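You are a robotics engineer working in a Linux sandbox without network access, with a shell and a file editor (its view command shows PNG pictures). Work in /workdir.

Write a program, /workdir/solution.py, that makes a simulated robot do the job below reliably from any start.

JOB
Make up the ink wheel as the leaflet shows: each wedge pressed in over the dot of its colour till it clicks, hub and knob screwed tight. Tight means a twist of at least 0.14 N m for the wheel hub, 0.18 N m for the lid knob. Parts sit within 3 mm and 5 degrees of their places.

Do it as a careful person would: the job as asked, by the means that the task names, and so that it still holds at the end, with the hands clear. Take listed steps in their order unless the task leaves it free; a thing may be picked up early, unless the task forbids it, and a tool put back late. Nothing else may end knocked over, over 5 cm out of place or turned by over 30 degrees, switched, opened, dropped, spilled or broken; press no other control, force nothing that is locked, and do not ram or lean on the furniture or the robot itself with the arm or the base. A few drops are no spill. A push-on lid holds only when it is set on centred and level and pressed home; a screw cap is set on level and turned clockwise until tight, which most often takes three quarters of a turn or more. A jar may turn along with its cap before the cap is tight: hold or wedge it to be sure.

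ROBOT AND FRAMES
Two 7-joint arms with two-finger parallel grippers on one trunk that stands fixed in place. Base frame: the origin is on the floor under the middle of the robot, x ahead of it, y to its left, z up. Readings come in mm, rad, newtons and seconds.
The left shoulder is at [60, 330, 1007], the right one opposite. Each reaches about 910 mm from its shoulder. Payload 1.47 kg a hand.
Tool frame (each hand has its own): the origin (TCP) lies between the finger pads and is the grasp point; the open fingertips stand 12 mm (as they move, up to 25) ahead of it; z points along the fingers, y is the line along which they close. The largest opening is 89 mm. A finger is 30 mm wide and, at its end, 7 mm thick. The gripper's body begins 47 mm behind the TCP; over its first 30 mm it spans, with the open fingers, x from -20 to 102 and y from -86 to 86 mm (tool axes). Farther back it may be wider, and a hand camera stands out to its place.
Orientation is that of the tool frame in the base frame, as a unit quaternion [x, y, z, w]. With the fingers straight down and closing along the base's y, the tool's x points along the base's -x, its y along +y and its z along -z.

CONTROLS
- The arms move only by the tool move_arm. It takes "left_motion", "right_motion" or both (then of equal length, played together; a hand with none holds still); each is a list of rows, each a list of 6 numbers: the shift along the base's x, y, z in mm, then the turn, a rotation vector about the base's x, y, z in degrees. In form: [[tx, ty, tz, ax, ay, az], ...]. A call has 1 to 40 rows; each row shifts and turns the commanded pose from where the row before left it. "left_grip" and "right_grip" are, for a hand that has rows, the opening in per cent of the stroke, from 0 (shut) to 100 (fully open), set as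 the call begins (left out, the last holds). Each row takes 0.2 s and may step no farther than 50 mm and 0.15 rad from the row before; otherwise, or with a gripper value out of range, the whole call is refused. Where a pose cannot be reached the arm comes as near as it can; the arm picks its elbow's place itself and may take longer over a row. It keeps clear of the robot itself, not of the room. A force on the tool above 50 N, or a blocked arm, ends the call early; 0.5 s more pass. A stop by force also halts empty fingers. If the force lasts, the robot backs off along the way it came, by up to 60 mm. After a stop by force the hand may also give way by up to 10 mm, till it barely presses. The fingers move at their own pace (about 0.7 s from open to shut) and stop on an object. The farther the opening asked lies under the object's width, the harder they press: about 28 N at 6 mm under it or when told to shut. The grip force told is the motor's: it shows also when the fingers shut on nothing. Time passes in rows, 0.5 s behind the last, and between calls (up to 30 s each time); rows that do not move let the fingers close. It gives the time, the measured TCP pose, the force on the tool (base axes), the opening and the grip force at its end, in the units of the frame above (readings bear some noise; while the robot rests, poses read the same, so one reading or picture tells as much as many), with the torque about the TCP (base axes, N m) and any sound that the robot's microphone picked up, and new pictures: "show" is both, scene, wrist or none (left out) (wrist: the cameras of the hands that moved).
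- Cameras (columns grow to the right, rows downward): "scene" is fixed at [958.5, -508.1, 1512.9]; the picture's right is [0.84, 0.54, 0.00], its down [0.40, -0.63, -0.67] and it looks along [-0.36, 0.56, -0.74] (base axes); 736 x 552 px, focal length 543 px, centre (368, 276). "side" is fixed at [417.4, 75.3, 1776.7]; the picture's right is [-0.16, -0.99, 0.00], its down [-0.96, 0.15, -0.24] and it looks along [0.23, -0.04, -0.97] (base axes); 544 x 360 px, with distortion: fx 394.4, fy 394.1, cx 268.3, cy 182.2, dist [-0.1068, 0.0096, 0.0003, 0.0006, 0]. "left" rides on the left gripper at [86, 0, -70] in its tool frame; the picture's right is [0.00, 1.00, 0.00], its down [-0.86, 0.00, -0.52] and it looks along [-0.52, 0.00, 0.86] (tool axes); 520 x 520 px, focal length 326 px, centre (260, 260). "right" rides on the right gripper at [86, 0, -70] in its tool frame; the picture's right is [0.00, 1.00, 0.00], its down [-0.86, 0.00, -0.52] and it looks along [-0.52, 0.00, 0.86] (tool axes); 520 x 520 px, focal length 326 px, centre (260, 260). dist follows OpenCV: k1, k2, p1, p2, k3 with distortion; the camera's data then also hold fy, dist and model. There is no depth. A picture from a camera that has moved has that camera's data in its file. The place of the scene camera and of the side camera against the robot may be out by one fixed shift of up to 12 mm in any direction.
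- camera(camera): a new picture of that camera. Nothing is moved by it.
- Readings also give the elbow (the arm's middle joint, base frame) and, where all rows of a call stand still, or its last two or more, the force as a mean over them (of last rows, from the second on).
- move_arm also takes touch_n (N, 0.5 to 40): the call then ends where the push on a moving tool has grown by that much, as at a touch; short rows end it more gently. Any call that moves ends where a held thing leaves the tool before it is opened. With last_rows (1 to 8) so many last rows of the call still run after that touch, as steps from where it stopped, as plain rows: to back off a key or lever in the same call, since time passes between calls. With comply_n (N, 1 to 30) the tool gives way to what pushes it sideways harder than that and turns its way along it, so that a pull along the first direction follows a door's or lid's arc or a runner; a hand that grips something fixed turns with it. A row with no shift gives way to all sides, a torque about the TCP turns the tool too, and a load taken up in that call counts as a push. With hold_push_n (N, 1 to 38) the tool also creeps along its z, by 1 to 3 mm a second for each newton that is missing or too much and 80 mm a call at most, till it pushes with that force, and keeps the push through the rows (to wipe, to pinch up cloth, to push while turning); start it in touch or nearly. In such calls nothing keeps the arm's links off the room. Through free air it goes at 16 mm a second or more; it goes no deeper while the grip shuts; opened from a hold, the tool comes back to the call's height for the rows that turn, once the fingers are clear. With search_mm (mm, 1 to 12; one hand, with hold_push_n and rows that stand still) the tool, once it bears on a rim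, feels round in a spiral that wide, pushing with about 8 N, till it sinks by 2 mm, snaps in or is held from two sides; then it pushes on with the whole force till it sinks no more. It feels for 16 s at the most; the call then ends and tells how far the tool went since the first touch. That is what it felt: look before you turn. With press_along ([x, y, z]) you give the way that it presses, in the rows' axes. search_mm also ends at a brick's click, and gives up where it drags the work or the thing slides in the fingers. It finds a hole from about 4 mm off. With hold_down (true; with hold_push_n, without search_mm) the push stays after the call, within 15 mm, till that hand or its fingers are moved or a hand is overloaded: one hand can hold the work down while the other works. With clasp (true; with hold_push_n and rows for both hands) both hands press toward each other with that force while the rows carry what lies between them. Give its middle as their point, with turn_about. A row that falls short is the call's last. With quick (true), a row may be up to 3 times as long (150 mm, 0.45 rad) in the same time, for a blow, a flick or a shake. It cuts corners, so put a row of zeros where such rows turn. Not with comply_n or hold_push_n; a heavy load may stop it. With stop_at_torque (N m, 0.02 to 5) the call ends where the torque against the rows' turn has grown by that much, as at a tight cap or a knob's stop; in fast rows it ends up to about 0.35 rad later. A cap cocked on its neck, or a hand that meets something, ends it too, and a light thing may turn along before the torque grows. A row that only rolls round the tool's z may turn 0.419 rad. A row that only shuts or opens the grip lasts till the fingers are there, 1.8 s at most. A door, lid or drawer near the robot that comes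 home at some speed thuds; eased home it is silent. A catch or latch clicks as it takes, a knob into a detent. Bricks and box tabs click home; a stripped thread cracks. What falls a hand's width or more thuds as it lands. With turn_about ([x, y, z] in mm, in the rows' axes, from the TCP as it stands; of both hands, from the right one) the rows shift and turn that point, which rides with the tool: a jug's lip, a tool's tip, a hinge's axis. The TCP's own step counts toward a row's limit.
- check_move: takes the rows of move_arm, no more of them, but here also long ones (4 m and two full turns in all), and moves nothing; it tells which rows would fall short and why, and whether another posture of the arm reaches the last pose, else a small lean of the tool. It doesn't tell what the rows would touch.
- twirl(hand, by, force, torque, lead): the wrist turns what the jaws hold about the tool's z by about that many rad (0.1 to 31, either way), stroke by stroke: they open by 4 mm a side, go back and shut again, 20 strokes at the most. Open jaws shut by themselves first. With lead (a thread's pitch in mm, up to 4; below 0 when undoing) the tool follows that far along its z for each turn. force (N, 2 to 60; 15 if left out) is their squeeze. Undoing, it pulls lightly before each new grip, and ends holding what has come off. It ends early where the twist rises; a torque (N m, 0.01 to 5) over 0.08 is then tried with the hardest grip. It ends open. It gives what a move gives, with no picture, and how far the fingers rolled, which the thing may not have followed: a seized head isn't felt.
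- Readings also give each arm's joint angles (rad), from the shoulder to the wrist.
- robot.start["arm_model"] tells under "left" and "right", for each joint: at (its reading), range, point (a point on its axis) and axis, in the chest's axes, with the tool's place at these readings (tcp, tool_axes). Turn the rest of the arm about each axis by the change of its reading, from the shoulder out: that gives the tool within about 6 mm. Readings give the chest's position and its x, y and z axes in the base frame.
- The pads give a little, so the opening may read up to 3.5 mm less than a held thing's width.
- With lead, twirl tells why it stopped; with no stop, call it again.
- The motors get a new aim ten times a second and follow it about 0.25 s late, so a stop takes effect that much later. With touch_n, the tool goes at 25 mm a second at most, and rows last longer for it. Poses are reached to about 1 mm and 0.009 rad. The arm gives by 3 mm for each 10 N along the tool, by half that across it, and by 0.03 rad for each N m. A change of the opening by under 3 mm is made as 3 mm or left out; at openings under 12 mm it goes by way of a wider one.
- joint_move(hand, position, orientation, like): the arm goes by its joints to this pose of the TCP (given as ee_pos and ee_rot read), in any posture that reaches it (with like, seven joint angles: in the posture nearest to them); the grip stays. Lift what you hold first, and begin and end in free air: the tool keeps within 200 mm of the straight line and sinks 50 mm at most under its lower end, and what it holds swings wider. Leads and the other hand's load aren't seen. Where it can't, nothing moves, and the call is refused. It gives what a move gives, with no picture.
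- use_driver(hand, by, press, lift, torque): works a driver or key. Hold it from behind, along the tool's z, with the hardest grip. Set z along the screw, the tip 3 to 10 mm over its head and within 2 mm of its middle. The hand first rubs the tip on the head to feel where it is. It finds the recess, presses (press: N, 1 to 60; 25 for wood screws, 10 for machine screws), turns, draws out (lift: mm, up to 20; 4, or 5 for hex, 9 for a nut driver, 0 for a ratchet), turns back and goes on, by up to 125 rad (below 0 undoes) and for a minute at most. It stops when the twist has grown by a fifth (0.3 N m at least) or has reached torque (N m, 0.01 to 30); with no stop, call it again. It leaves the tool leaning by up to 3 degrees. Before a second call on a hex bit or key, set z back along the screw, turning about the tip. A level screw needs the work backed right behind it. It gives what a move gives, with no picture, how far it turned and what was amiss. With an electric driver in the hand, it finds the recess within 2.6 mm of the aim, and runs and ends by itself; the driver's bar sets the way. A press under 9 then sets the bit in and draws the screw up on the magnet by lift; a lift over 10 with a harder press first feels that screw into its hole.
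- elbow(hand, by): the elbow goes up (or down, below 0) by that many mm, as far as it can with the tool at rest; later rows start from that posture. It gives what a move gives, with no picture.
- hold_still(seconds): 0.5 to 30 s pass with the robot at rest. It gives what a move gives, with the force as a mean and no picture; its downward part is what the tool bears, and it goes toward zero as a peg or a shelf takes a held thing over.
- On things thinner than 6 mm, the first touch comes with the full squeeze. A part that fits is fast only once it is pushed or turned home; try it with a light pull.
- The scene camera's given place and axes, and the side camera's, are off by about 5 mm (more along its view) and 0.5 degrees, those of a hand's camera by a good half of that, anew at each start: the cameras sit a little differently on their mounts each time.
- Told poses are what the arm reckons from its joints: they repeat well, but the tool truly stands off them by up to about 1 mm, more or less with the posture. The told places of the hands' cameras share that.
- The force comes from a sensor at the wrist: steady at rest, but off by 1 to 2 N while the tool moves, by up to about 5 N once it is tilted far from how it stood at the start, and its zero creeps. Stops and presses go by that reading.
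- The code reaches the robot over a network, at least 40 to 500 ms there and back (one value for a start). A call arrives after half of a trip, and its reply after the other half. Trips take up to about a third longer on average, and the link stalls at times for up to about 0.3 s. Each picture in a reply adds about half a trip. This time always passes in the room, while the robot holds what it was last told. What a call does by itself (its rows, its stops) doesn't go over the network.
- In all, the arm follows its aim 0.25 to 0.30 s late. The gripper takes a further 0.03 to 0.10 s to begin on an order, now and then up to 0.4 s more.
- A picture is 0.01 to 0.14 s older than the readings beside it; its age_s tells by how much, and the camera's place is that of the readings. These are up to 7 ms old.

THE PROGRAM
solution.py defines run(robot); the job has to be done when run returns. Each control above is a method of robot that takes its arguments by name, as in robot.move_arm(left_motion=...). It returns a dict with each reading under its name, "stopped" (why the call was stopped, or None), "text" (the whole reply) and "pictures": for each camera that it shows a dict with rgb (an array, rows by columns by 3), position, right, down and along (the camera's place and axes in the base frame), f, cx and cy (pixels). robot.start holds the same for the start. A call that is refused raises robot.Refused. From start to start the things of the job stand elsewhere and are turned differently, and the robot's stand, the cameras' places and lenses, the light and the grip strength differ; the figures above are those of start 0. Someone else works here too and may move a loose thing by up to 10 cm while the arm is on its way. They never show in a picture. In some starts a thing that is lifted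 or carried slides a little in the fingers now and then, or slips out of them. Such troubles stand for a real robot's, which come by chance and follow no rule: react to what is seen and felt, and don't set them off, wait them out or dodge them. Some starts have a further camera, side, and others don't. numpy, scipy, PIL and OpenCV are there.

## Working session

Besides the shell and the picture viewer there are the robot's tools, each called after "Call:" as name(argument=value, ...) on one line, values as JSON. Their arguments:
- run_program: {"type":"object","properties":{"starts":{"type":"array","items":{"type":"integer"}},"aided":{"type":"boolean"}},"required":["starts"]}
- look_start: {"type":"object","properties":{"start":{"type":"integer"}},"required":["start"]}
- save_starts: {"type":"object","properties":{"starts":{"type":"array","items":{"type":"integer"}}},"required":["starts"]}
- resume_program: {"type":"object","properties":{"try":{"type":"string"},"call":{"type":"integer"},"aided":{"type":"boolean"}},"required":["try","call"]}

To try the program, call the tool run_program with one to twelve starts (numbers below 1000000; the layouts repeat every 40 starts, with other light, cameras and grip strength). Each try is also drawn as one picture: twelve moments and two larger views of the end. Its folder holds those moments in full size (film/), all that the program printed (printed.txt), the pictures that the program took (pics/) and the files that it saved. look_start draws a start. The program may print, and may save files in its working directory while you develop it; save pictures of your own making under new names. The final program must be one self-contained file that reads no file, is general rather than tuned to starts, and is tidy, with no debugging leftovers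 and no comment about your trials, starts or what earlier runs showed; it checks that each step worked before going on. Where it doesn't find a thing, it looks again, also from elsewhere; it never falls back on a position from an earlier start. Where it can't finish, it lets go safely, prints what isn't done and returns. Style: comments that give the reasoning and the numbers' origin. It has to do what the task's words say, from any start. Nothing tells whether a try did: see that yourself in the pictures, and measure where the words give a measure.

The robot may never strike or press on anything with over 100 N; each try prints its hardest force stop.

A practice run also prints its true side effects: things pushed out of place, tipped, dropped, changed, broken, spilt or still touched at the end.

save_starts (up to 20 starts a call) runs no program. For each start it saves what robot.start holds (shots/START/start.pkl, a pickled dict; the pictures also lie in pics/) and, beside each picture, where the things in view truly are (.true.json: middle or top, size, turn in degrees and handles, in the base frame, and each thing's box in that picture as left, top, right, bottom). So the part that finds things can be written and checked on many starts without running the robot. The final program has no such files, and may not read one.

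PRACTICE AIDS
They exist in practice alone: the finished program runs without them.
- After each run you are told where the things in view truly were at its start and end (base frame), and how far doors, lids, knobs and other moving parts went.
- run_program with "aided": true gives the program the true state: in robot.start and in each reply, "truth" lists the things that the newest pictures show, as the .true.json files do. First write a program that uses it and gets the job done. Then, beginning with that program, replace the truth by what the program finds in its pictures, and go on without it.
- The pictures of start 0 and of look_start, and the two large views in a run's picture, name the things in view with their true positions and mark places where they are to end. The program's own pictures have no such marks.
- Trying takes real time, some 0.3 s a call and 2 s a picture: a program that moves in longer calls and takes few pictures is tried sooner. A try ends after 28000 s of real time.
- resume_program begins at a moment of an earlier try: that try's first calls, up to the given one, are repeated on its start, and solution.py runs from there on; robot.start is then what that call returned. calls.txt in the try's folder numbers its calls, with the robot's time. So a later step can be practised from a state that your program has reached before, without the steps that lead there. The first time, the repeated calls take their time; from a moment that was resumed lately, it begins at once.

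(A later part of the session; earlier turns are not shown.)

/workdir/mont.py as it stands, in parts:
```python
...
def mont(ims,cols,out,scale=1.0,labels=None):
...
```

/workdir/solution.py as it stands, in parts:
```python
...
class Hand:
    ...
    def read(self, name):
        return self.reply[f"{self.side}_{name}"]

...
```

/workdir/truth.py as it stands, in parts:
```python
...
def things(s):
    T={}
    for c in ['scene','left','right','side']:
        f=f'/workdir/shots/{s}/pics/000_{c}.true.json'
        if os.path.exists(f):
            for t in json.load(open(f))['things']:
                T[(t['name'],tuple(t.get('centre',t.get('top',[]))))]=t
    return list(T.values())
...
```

```bash
cd /workdir; ls; cat src/a_geom.py; cat src/d_hand.py
```

```text
base0.py
cal_r1.npy
chk1.py
m1.py
m2.py
m3.py
mont.py
ortho.py
pics
runs
shots
solution.py
src
start0
truth.py
v
vis0.py
import cv2
import numpy as np
from scipy.optimize import least_squares, linear_sum_assignment
from scipy.spatial.transform import Rotation

TABLE = 750.0
TRAY = 755.0


def heading(angle):
    """The level unit vector(s) at this many degrees from +x."""
    a = np.radians(angle)
    return np.stack([np.cos(a), np.sin(a), 0 * a], -1)


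def bearing(v):
    return float(np.degrees(np.arctan2(v[1], v[0])))


def wrap(angle):
    return (angle + 180) % 360 - 180


def frame(place=(0, 0, 0), yaw=0.0, turn=None):
    """A pose as a 4 x 4 matrix, from a place and either a yaw or a Rotation."""
    pose = np.eye(4)
    pose[:3, :3] = (Rotation.from_euler("z", yaw, degrees=True) if turn is None else turn).as_matrix()
    pose[:3, 3] = place
    return pose


def carry(pose, points):
    return np.asarray(points, float) @ pose[:3, :3].T + pose[:3, 3]


def nudged(pose, step):
    """The pose after a shift (mm) and a turn (degrees) about its own axes."""
    return pose @ frame(step[:3], turn=Rotation.from_rotvec(step[3:], degrees=True))


def apart(a, b):
    """The level distance between two places."""
    return float(np.hypot(a[0] - b[0], a[1] - b[1]))


def above(place, z):
    return np.array([place[0], place[1], z], float)


def tilt_of(pose):
    return float(np.degrees(np.arccos(np.clip(pose[2, 2], -1, 1))))

DOWN = Rotation.from_quat([0, 1, 0, 0])
OPEN = 88.9


def tip_length(gap):
    """How far the fingertips stand ahead of the TCP; measured by touching the table."""
    return float(np.interp(gap, [0, 24, 38, 46, 60, OPEN], [24.6, 25.7, 24.7, 23.8, 21.4, 12.6]))


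def attitude(yaw, lean=(0, 0, 0)):
    """Fingers down with the camera looking toward yaw, then leant by a rotation vector."""
    return Rotation.from_rotvec(lean, degrees=True) * Rotation.from_euler("z", yaw, degrees=True) * DOWN


class Hand:
    def __init__(self, robot, side):
        self.robot, self.side = robot, side
        self.sign = 1 if side == "left" else -1
        self.shoulder = np.add(robot.start["chest position"], robot.start["arm_model"][side]["point"][0])
        self.reply = robot.start
        self.mount = np.zeros(6)
        self.yaw = self.azimuth(self.place) + self.sign * (np.degrees(self.read("joint angles")[6]) + 180)
        self.resync()

    def read(self, name):
        return self.reply[f"{self.side}_{name}"]

    @property
    def place(self):
        return np.array(self.read("ee_pos"), float)

    @property
    def pose(self):
        return frame(self.place, turn=Rotation.from_quat(self.read("ee_rot")))

    @property
    def gap(self):
        return self.read("finger_gap")

    def resync(self):
        pose = self.pose
        self.aim = self.place
        axis = np.cross([0, 0, -1], pose[:3, 2])
        self.lean = np.degrees(np.arcsin(np.linalg.norm(axis))) * axis / max(np.linalg.norm(axis), 1e-9)
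        upright = Rotation.from_rotvec(-self.lean, degrees=True).apply(-pose[:3, 0])
        self.yaw += wrap(bearing(upright) - self.yaw)

    def azimuth(self, place):
        return bearing(np.asarray(place)[:2] - self.shoulder[:2])

    def roll(self, place, yaw):
        return (self.sign * (yaw - self.azimuth(place))) % 360

    def yaw_at(self, place, roll):
        return self.azimuth(place) + self.sign * roll

    def outward(self, place, angle):
        return angle * heading(self.azimuth(place) - 90)

    def slack(self, place, lean=(0, 0, 0)):
        along = Rotation.from_rotvec(lean, degrees=True).apply([0, 0, -1])
        v = np.asarray(place) - 247 * along - self.shoulder
        ahead = v @ along
        return 649 - np.hypot(ahead, np.linalg.norm(v - ahead * along) - 76)

    def lean_for(self, place, spare=10):
        for angle in range(0, 46):
            if self.slack(place, self.outward(place, angle)) >= spare:
                break
        return self.outward(place, angle)

    def move(self, place=None, yaw=None, lean=None, gap=None, pace=40.0, **options):
        place = self.aim if place is None else np.array(place, float)
        lean = self.lean if lean is None else np.array(lean, float)
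        yaw = self.yaw if yaw is None else self.yaw_at(place, self.roll(place, yaw))
        swing = abs(yaw - self.yaw) + np.linalg.norm(lean - self.lean)
        count = int(max(1, np.ceil(np.linalg.norm(place - self.aim) / pace), np.ceil(swing / 8)))
        turns = [attitude(self.yaw + s * (yaw - self.yaw), self.lean + s * (lean - self.lean))
                 for s in np.linspace(0, 1, count + 1)]
        rows = [np.r_[(place - self.aim) / count, (b * a.inv()).as_rotvec(degrees=True)].tolist()
                for a, b in zip(turns, turns[1:])]
        if gap is not None:
            options[self.side + "_grip"] = float(np.clip(100 * gap / OPEN, 0, 100))
        for first in range(0, count, 40):
            self.reply = self.robot.move_arm(**{self.side + "_motion": rows[first:first + 40]}, **options)
            if self.reply["stopped"]:
                break
        self.aim, self.yaw, self.lean = place, yaw, lean
        if self.reply["stopped"] or np.linalg.norm(self.place - place) > 3:
            print('resync',self.side,place,self.place,self.reply['stopped'])
            self.resync()
            return False
        return True
```

```bash
cd /workdir; cat truth.py mont.py vis0.py; cat solution.py; ls runs runs/010_start3 shots/0 shots/0/pics
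```

```text
import json,os,pickle,numpy as np
def things(s):
    T={}
    for c in ['scene','left','right','side']:
        f=f'/workdir/shots/{s}/pics/000_{c}.true.json'
        if os.path.exists(f):
            for t in json.load(open(f))['things']:
                T[(t['name'],tuple(t.get('centre',t.get('top',[]))))]=t
    return list(T.values())
def start(s): return pickle.load(open(f'/workdir/shots/{s}/start.pkl','rb'))
import cv2,numpy as np,sys
def mont(ims,cols,out,scale=1.0,labels=None):
    h=max(i.shape[0] for i in ims);w=max(i.shape[1] for i in ims)
    rows=(len(ims)+cols-1)//cols
    M=np.zeros((rows*h,cols*w,3),np.uint8)
    for k,i in enumerate(ims):
        i=i.copy()
        if labels: cv2.putText(i,str(labels[k]),(4,20),0,0.7,(0,255,255),2)
        M[k//cols*h:k//cols*h+i.shape[0],k%cols*w:k%cols*w+i.shape[1]]=i
    if scale!=1: M=cv2.resize(M,None,fx=scale,fy=scale,interpolation=cv2.INTER_AREA if scale<1 else cv2.INTER_CUBIC)
    cv2.imwrite(out,M)
import numpy as np,cv2,pickle
from scipy.spatial.transform import Rotation as Rot
from scipy.optimize import least_squares
from scipy.ndimage import map_coordinates
class V:
    def __init__(s,p,cal=np.zeros(6)):
        s.rgb=p['rgb'].astype(np.float32); s.R0=np.array([p['right'],p['down'],p['along']],float); s.p0=np.array(p['position'],float)
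        s.f=p['f'];s.c=np.array([p['cx'],p['cy']])-.5; s.set(cal)
    def set(s,cal):
        s.p=s.p0+cal[:3]@s.R0; s.R=Rot.from_rotvec(cal[3:],degrees=True).as_matrix()@s.R0
    def proj(s,P):
        d=(np.asarray(P,float)-s.p)@s.R.T
        return s.c+s.f*d[...,:2]/d[...,2:]
    def back(s,uv,z):
        uv=np.asarray(uv,float); d=np.concatenate([(uv-s.c)/s.f,np.ones(uv.shape[:-1]+(1,))],-1)@s.R
        return s.p+d*((z-s.p[2])/d[...,2:])
    def samp(s,uv):
        return np.stack([map_coordinates(s.rgb[...,k],[uv[...,1],uv[...,0]],order=1,mode='nearest') for k in range(3)],-1)
    def ortho(s,c,yaw,half,z,res):
        g=np.arange(-half,half,res)+res/2; X,Y=np.meshgrid(g,-g); a=np.radians(yaw)
        P=np.stack([c[0]+X*np.cos(a)-Y*np.sin(a),c[1]+X*np.sin(a)+Y*np.cos(a),X*0+z],-1)
        uv=s.proj(P).astype(np.float32)
        return cv2.remap(s.rgb,uv[...,0],uv[...,1],cv2.INTER_CUBIC)
import cv2
import numpy as np
from scipy.optimize import least_squares, linear_sum_assignment
from scipy.spatial.transform import Rotation

TABLE = 750.0
TRAY = 755.0


def heading(angle):
    """The level unit vector(s) at this many degrees from +x."""
    a = np.radians(angle)
    return np.stack([np.cos(a), np.sin(a), 0 * a], -1)


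def bearing(v):
    return float(np.degrees(np.arctan2(v[1], v[0])))


def wrap(angle):
    return (angle + 180) % 360 - 180


def frame(place=(0, 0, 0), yaw=0.0, turn=None):
    """A pose as a 4 x 4 matrix, from a place and either a yaw or a Rotation."""
    pose = np.eye(4)
    pose[:3, :3] = (Rotation.from_euler("z", yaw, degrees=True) if turn is None else turn).as_matrix()
    pose[:3, 3] = place
    return pose


def carry(pose, points):
    return np.asarray(points, float) @ pose[:3, :3].T + pose[:3, 3]


def nudged(pose, step):
    """The pose after a shift (mm) and a turn (degrees) about its own axes."""
    return pose @ frame(step[:3], turn=Rotation.from_rotvec(step[3:], degrees=True))


def apart(a, b):
    """The level distance between two places."""
    return float(np.hypot(a[0] - b[0], a[1] - b[1]))


def above(place, z):
    return np.array([place[0], place[1], z], float)


def tilt_of(pose):
    return float(np.degrees(np.arccos(np.clip(pose[2, 2], -1, 1))))

DOWN = Rotation.from_quat([0, 1, 0, 0])
OPEN = 88.9


def tip_length(gap):
    """How far the fingertips stand ahead of the TCP; measured by touching the table."""
    return float(np.interp(gap, [0, 24, 38, 46, 60, OPEN], [24.6, 25.7, 24.7, 23.8, 21.4, 12.6]))


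def attitude(yaw, lean=(0, 0, 0)):
    """Fingers down with the camera looking toward yaw, then leant by a rotation vector."""
    return Rotation.from_rotvec(lean, degrees=True) * Rotation.from_euler("z", yaw, degrees=True) * DOWN


class Hand:
    def __init__(self, robot, side):
        self.robot, self.side = robot, side
        self.sign = 1 if side == "left" else -1
        self.shoulder = np.add(robot.start["chest position"], robot.start["arm_model"][side]["point"][0])
        self.reply = robot.start
        self.mount = np.zeros(6)
        self.yaw = self.azimuth(self.place) + self.sign * (np.degrees(self.read("joint angles")[6]) + 180)
        self.resync()

    def read(self, name):
        return self.reply[f"{self.side}_{name}"]

    @property
    def place(self):
        return np.array(self.read("ee_pos"), float)

    @property
    def pose(self):
        return frame(self.place, turn=Rotation.from_quat(self.read("ee_rot")))

    @property
    def gap(self):
        return self.read("finger_gap")

    def resync(self):
        pose = self.pose
        self.aim = self.place
        axis = np.cross([0, 0, -1], pose[:3, 2])
        self.lean = np.degrees(np.arcsin(np.linalg.norm(axis))) * axis / max(np.linalg.norm(axis), 1e-9)
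        upright = Rotation.from_rotvec(-self.lean, degrees=True).apply(-pose[:3, 0])
        self.yaw += wrap(bearing(upright) - self.yaw)

    def azimuth(self, place):
        return bearing(np.asarray(place)[:2] - self.shoulder[:2])

    def roll(self, place, yaw):
        return (self.sign * (yaw - self.azimuth(place))) % 360

    def yaw_at(self, place, roll):
        return self.azimuth(place) + self.sign * roll

    def outward(self, place, angle):
        return angle * heading(self.azimuth(place) - 90)

    def slack(self, place, lean=(0, 0, 0)):
        along = Rotation.from_rotvec(lean, degrees=True).apply([0, 0, -1])
        v = np.asarray(place) - 247 * along - self.shoulder
        ahead = v @ along
        return 649 - np.hypot(ahead, np.linalg.norm(v - ahead * along) - 76)

    def lean_for(self, place, spare=10):
        for angle in range(0, 46):
            if self.slack(place, self.outward(place, angle)) >= spare:
                break
        return self.outward(place, angle)

    def move(self, place=None, yaw=None, lean=None, gap=None, pace=40.0, **options):
        place = self.aim if place is None else np.array(place, float)
        lean = self.lean if lean is None else np.array(lean, float)
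        yaw = self.yaw if yaw is None else self.yaw_at(place, self.roll(place, yaw))
        swing = abs(yaw - self.yaw) + np.linalg.norm(lean - self.lean)
        count = int(max(1, np.ceil(np.linalg.norm(place - self.aim) / pace), np.ceil(swing / 8)))
        turns = [attitude(self.yaw + s * (yaw - self.yaw), self.lean + s * (lean - self.lean))
                 for s in np.linspace(0, 1, count + 1)]
        rows = [np.r_[(place - self.aim) / count, (b * a.inv()).as_rotvec(degrees=True)].tolist()
                for a, b in zip(turns, turns[1:])]
        if gap is not None:
            options[self.side + "_grip"] = float(np.clip(100 * gap / OPEN, 0, 100))
        for first in range(0, count, 40):
            self.reply = self.robot.move_arm(**{self.side + "_motion": rows[first:first + 40]}, **options)
            if self.reply["stopped"]:
                break
        self.aim, self.yaw, self.lean = place, yaw, lean
        if self.reply["stopped"] or np.linalg.norm(self.place - place) > 3:
            print('resync',self.side,place,self.place,self.reply['stopped'])
            self.resync()
            return False
        return True

import pickle
def run(robot):
    L,R=Hand(robot,'left'),Hand(robot,'right'); LOG=[]; TR={}
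    def snap(h,tag):
        r=robot.camera(camera=h.side); LOG.append((tag,h.side,r['pictures'][h.side],h.pose,h.gap,r.get('truth'))); return r.get('truth')
    def over(h,p,z,roll,past=45):
        yaw=h.yaw_at(p,roll); q=above(p,z)+past*heading(yaw)
        while h.slack(q)<10: q=q-5*heading(h.azimuth(q))
        h.move(q,yaw,(0,0,0))
    T=[]
    L.move([600,270,1000],180,[0,-15,0]); T+=snap(L,'survey')
    L.move([420,420,1000],180,[0,0,0])
    R.move([600,-280,1000],180,[0,-15,0]); T+=snap(R,'survey')
    R.move([600,-30,1000],180,[0,-15,0]); T+=snap(R,'survey')
    g=lambda n:[t['centre'] for t in T if t['name']==n]
    H=g('round pad holder')[0]
    for roll,z in((180,880),(300,850),(60,850)):
        over(R,H,z,roll,20); snap(R,'holder')
    for n,z in (('wheel hub',860),('wheel lid',860),('lid knob',840)):
        if g(n):
            R.move(above(R.aim,880)); over(R,g(n)[0],z,150); snap(R,n)
    R.move([420,-420,1000],180,[0,0,0])
    W=g('ink wedge')
    for k,roll in((0,180),(2,90),(4,270),(len(W)-1,180)):
        over(L,W[k],840,roll); snap(L,'wedge')
    over(L,H,870,180,20); snap(L,'holder')
    pickle.dump(LOG,open('log.pkl','wb'))
runs:
003_start0
004_start1
005_start1
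006_start1
007_start1
008_start1
009_start1
010_start11
010_start13
010_start17
010_start24
010_start26
010_start27
010_start29
010_start3
010_start32
010_start8

runs/010_start3:
calls.txt
film
film.png
log.pkl
pics
printed.txt
solution.py

shots/0:
pics
start.pkl

shots/0/pics:
000_left.json
000_left.png
000_left.true.json
000_right.json
000_right.png
000_right.true.json
000_scene.json
000_scene.png
000_scene.true.json
000_side.json
000_side.png
000_side.true.json
```

```bash
cd /workdir; cat > show1.py <<'E'
import pickle,sys,cv2
from mont import mont
s=sys.argv[1]
L=pickle.load(open(f'runs/010_start{s}/log.pkl','rb'))
ims=[l[2]['rgb'][...,::-1] for l in L]
mont(ims,5,f'v/log{s}.png',0.72,[f'{i} {l[0]} {l[1]}' for i,l in enumerate(L)])
E
python3 show1.py 3; python3 show1.py 26
```

```text
(no output)
```

View /workdir/v/log3.png

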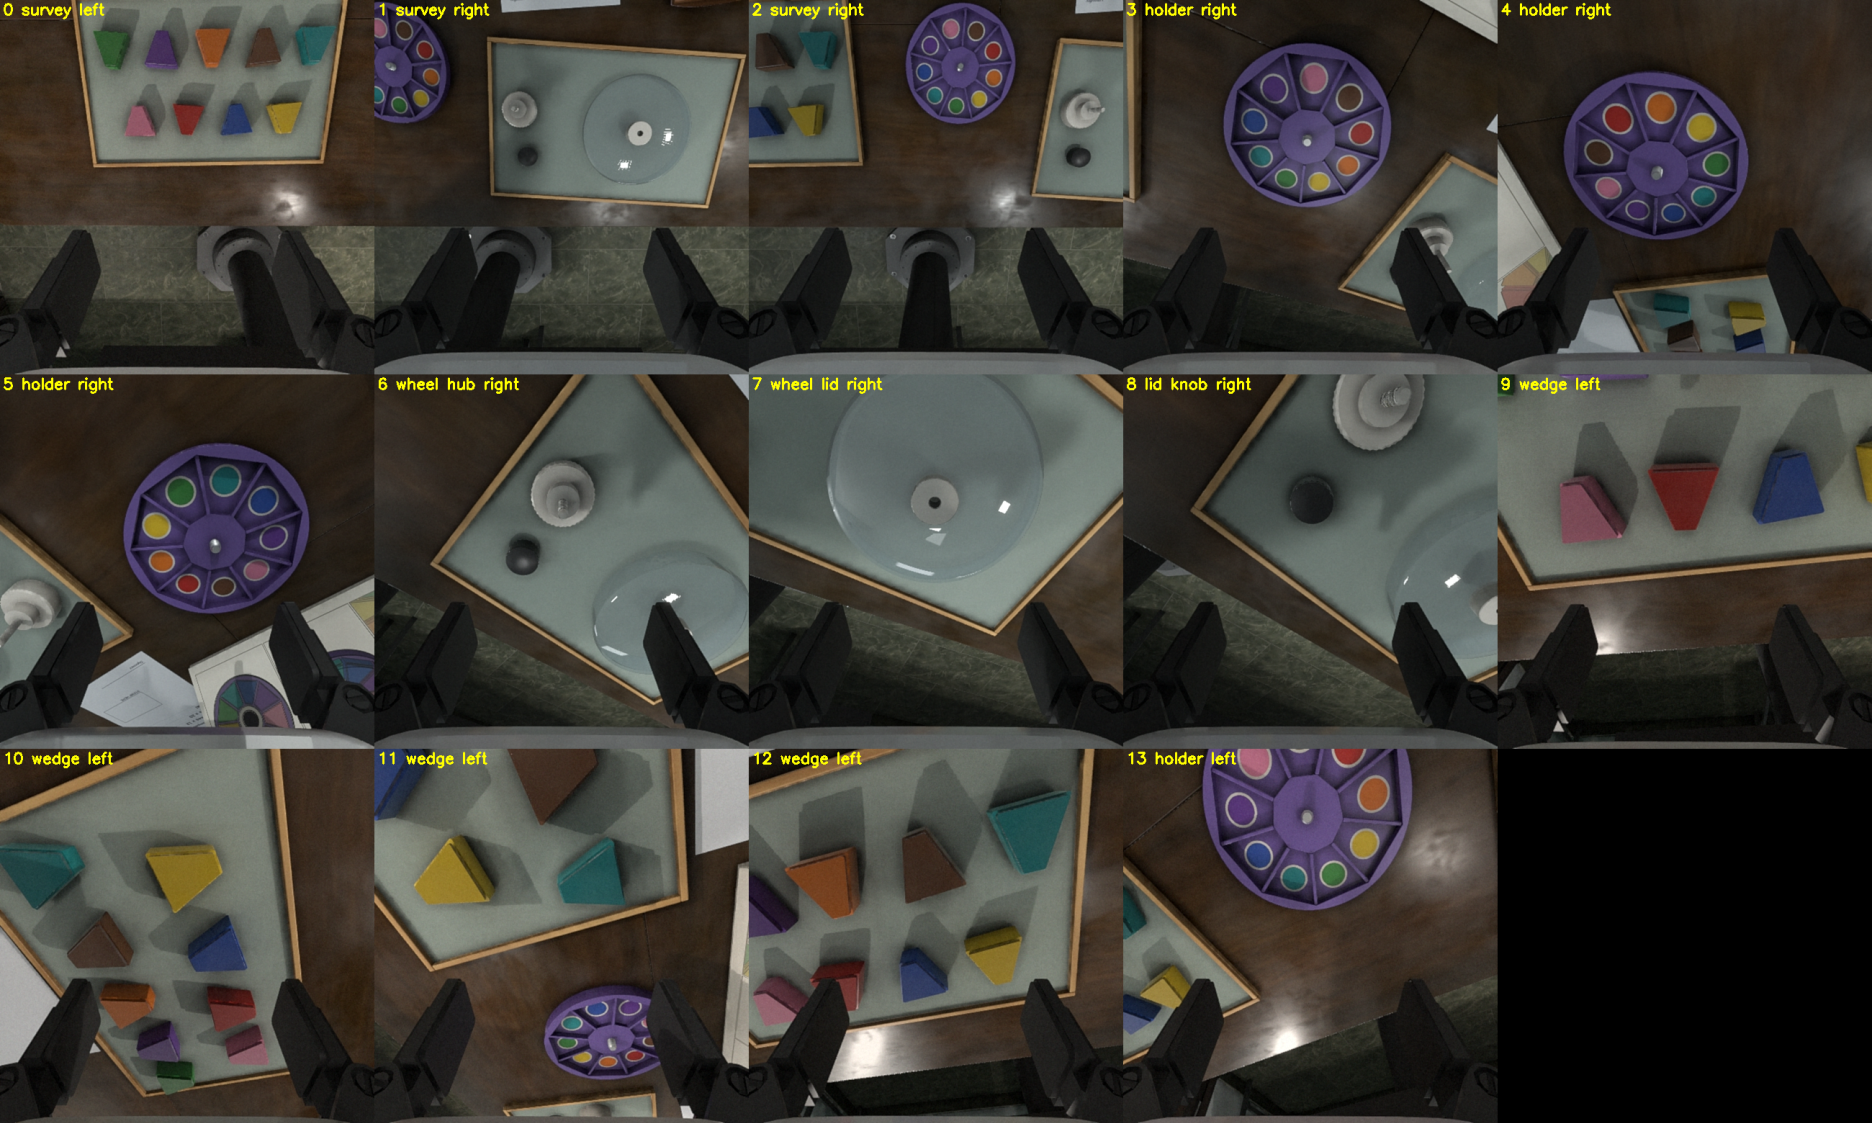

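View /workdir/start0/pics/000_scene.png

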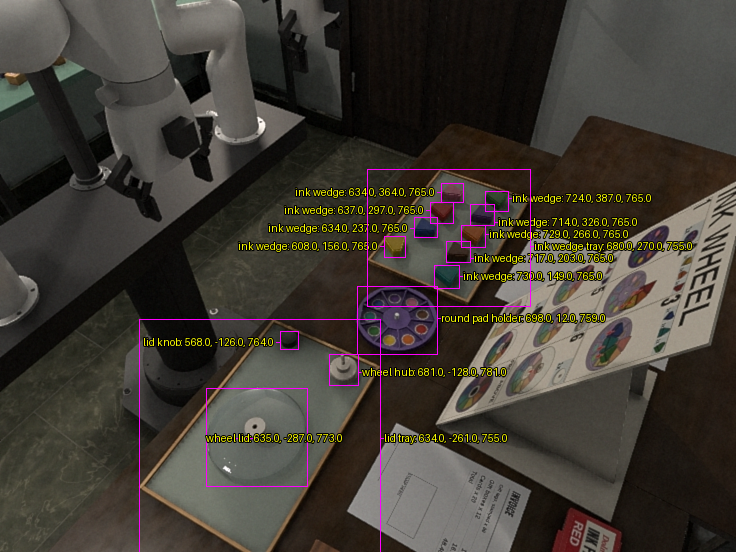

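```bash
cd /workdir; cat > build.py <<'E'
import sys,glob
main=sys.argv[1] if len(sys.argv)>1 else None
parts=sorted(glob.glob('src/*.py'))
txt='\n\n'.join(open(p).read().strip('\n')+'\n' for p in parts)
if main: txt+='\n\n'+open(main).read()
open('solution.py','w').write(txt)
print(len(txt.splitlines()),'lines')
E
mkdir -p exp
python3 - <<'E'
import truth
for t in truth.things(1): print(t)
E
```

```text
{'name': 'round pad holder', 'centre': [615.0, -38.0, 759.0], 'size': [140.0, 141.0, 19.0], 'yaw': -96.0, 'tilt': 0, 'foot_top_z': [750.0, 769.0], 'box': [270, 165, 330, 222]}
{'name': 'ink wedge', 'centre': [551.0, 262.0, 765.0], 'size': [42.0, 38.0, 20.0], 'yaw': -100.0, 'tilt': 0, 'foot_top_z': [755.0, 775.0], 'box': [185, 117, 205, 136]}
{'name': 'ink wedge', 'centre': [638.0, 221.0, 765.0], 'size': [46.0, 47.0, 20.0], 'yaw': -55.0, 'tilt': 0, 'foot_top_z': [755.0, 775.0], 'box': [220, 105, 240, 125]}
{'name': 'ink wedge', 'centre': [541.0, 137.0, 765.0], 'size': [42.0, 41.0, 20.0], 'yaw': -10.0, 'tilt': 0, 'foot_top_z': [755.0, 775.0], 'box': [218, 154, 238, 174]}
{'name': 'ink wedge', 'centre': [648.0, 341.0, 765.0], 'size': [47.0, 43.0, 20.0], 'yaw': 20.0, 'tilt': 0, 'foot_top_z': [755.0, 775.0], 'box': [189, 72, 208, 90]}
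{'name': 'ink wedge', 'centre': [626.0, 104.0, 765.0], 'size': [39.0, 45.0, 20.0], 'yaw': 65.0, 'tilt': 0, 'foot_top_z': [755.0, 775.0], 'box': [253, 141, 272, 160]}
{'name': 'ink wedge', 'centre': [541.0, 203.0, 765.0], 'size': [39.0, 45.0, 20.0], 'yaw': -70.0, 'tilt': 0, 'foot_top_z': [755.0, 775.0], 'box': [198, 139, 218, 159]}
{'name': 'ink wedge', 'centre': [630.0, 282.0, 765.0], 'size': [47.0, 43.0, 20.0], 'yaw': -40.0, 'tilt': 0, 'foot_top_z': [755.0, 775.0], 'box': [202, 92, 221, 111]}
{'name': 'ink wedge', 'centre': [555.0, 328.0, 765.0], 'size': [42.0, 41.0, 20.0], 'yaw': 5.0, 'tilt': 0, 'foot_top_z': [755.0, 775.0], 'box': [175, 102, 187, 120]}
{'name': 'ink wedge', 'centre': [619.0, 159.0, 765.0], 'size': [46.0, 47.0, 20.0], 'yaw': 50.0, 'tilt': 0, 'foot_top_z': [755.0, 775.0], 'box': [232, 126, 252, 146]}
{'name': 'wheel lid', 'centre': [613.0, -343.0, 773.0], 'size': [145.0, 143.0, 35.0], 'yaw': -89.0, 'tilt': 0, 'foot_top_z': [755.0, 790.0], 'box': [364, 253, 430, 319]}
{'name': 'wheel hub', 'centre': [656.0, -219.0, 781.0], 'size': [45.0, 45.0, 53.0], 'yaw': -59.0, 'tilt': 0, 'foot_top_z': [755.0, 808.0], 'box': [358, 224, 379, 244]}
{'name': 'lid knob', 'centre': [582.0, -166.0, 764.0], 'size': [28.0, 28.0, 18.0], 'yaw': 79.0, 'tilt': 0, 'foot_top_z': [755.0, 773.0], 'box': [324, 235, 336, 248]}
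{'name': 'ink wedge tray', 'centre': [590.0, 230.0, 755.0], 'size': [330.0, 210.0, 10.0], 'yaw': -95.0, 'tilt': 0, 'foot_top_z': [750.0, 760.0], 'box': [164, 57, 290, 203]}
{'name': 'lid tray', 'centre': [612.0, -308.0, 755.0], 'size': [330.0, 210.0, 10.0], 'yaw': -89.0, 'tilt': 0, 'foot_top_z': [750.0, 760.0], 'box': [305, 194, 469, 362]}
```

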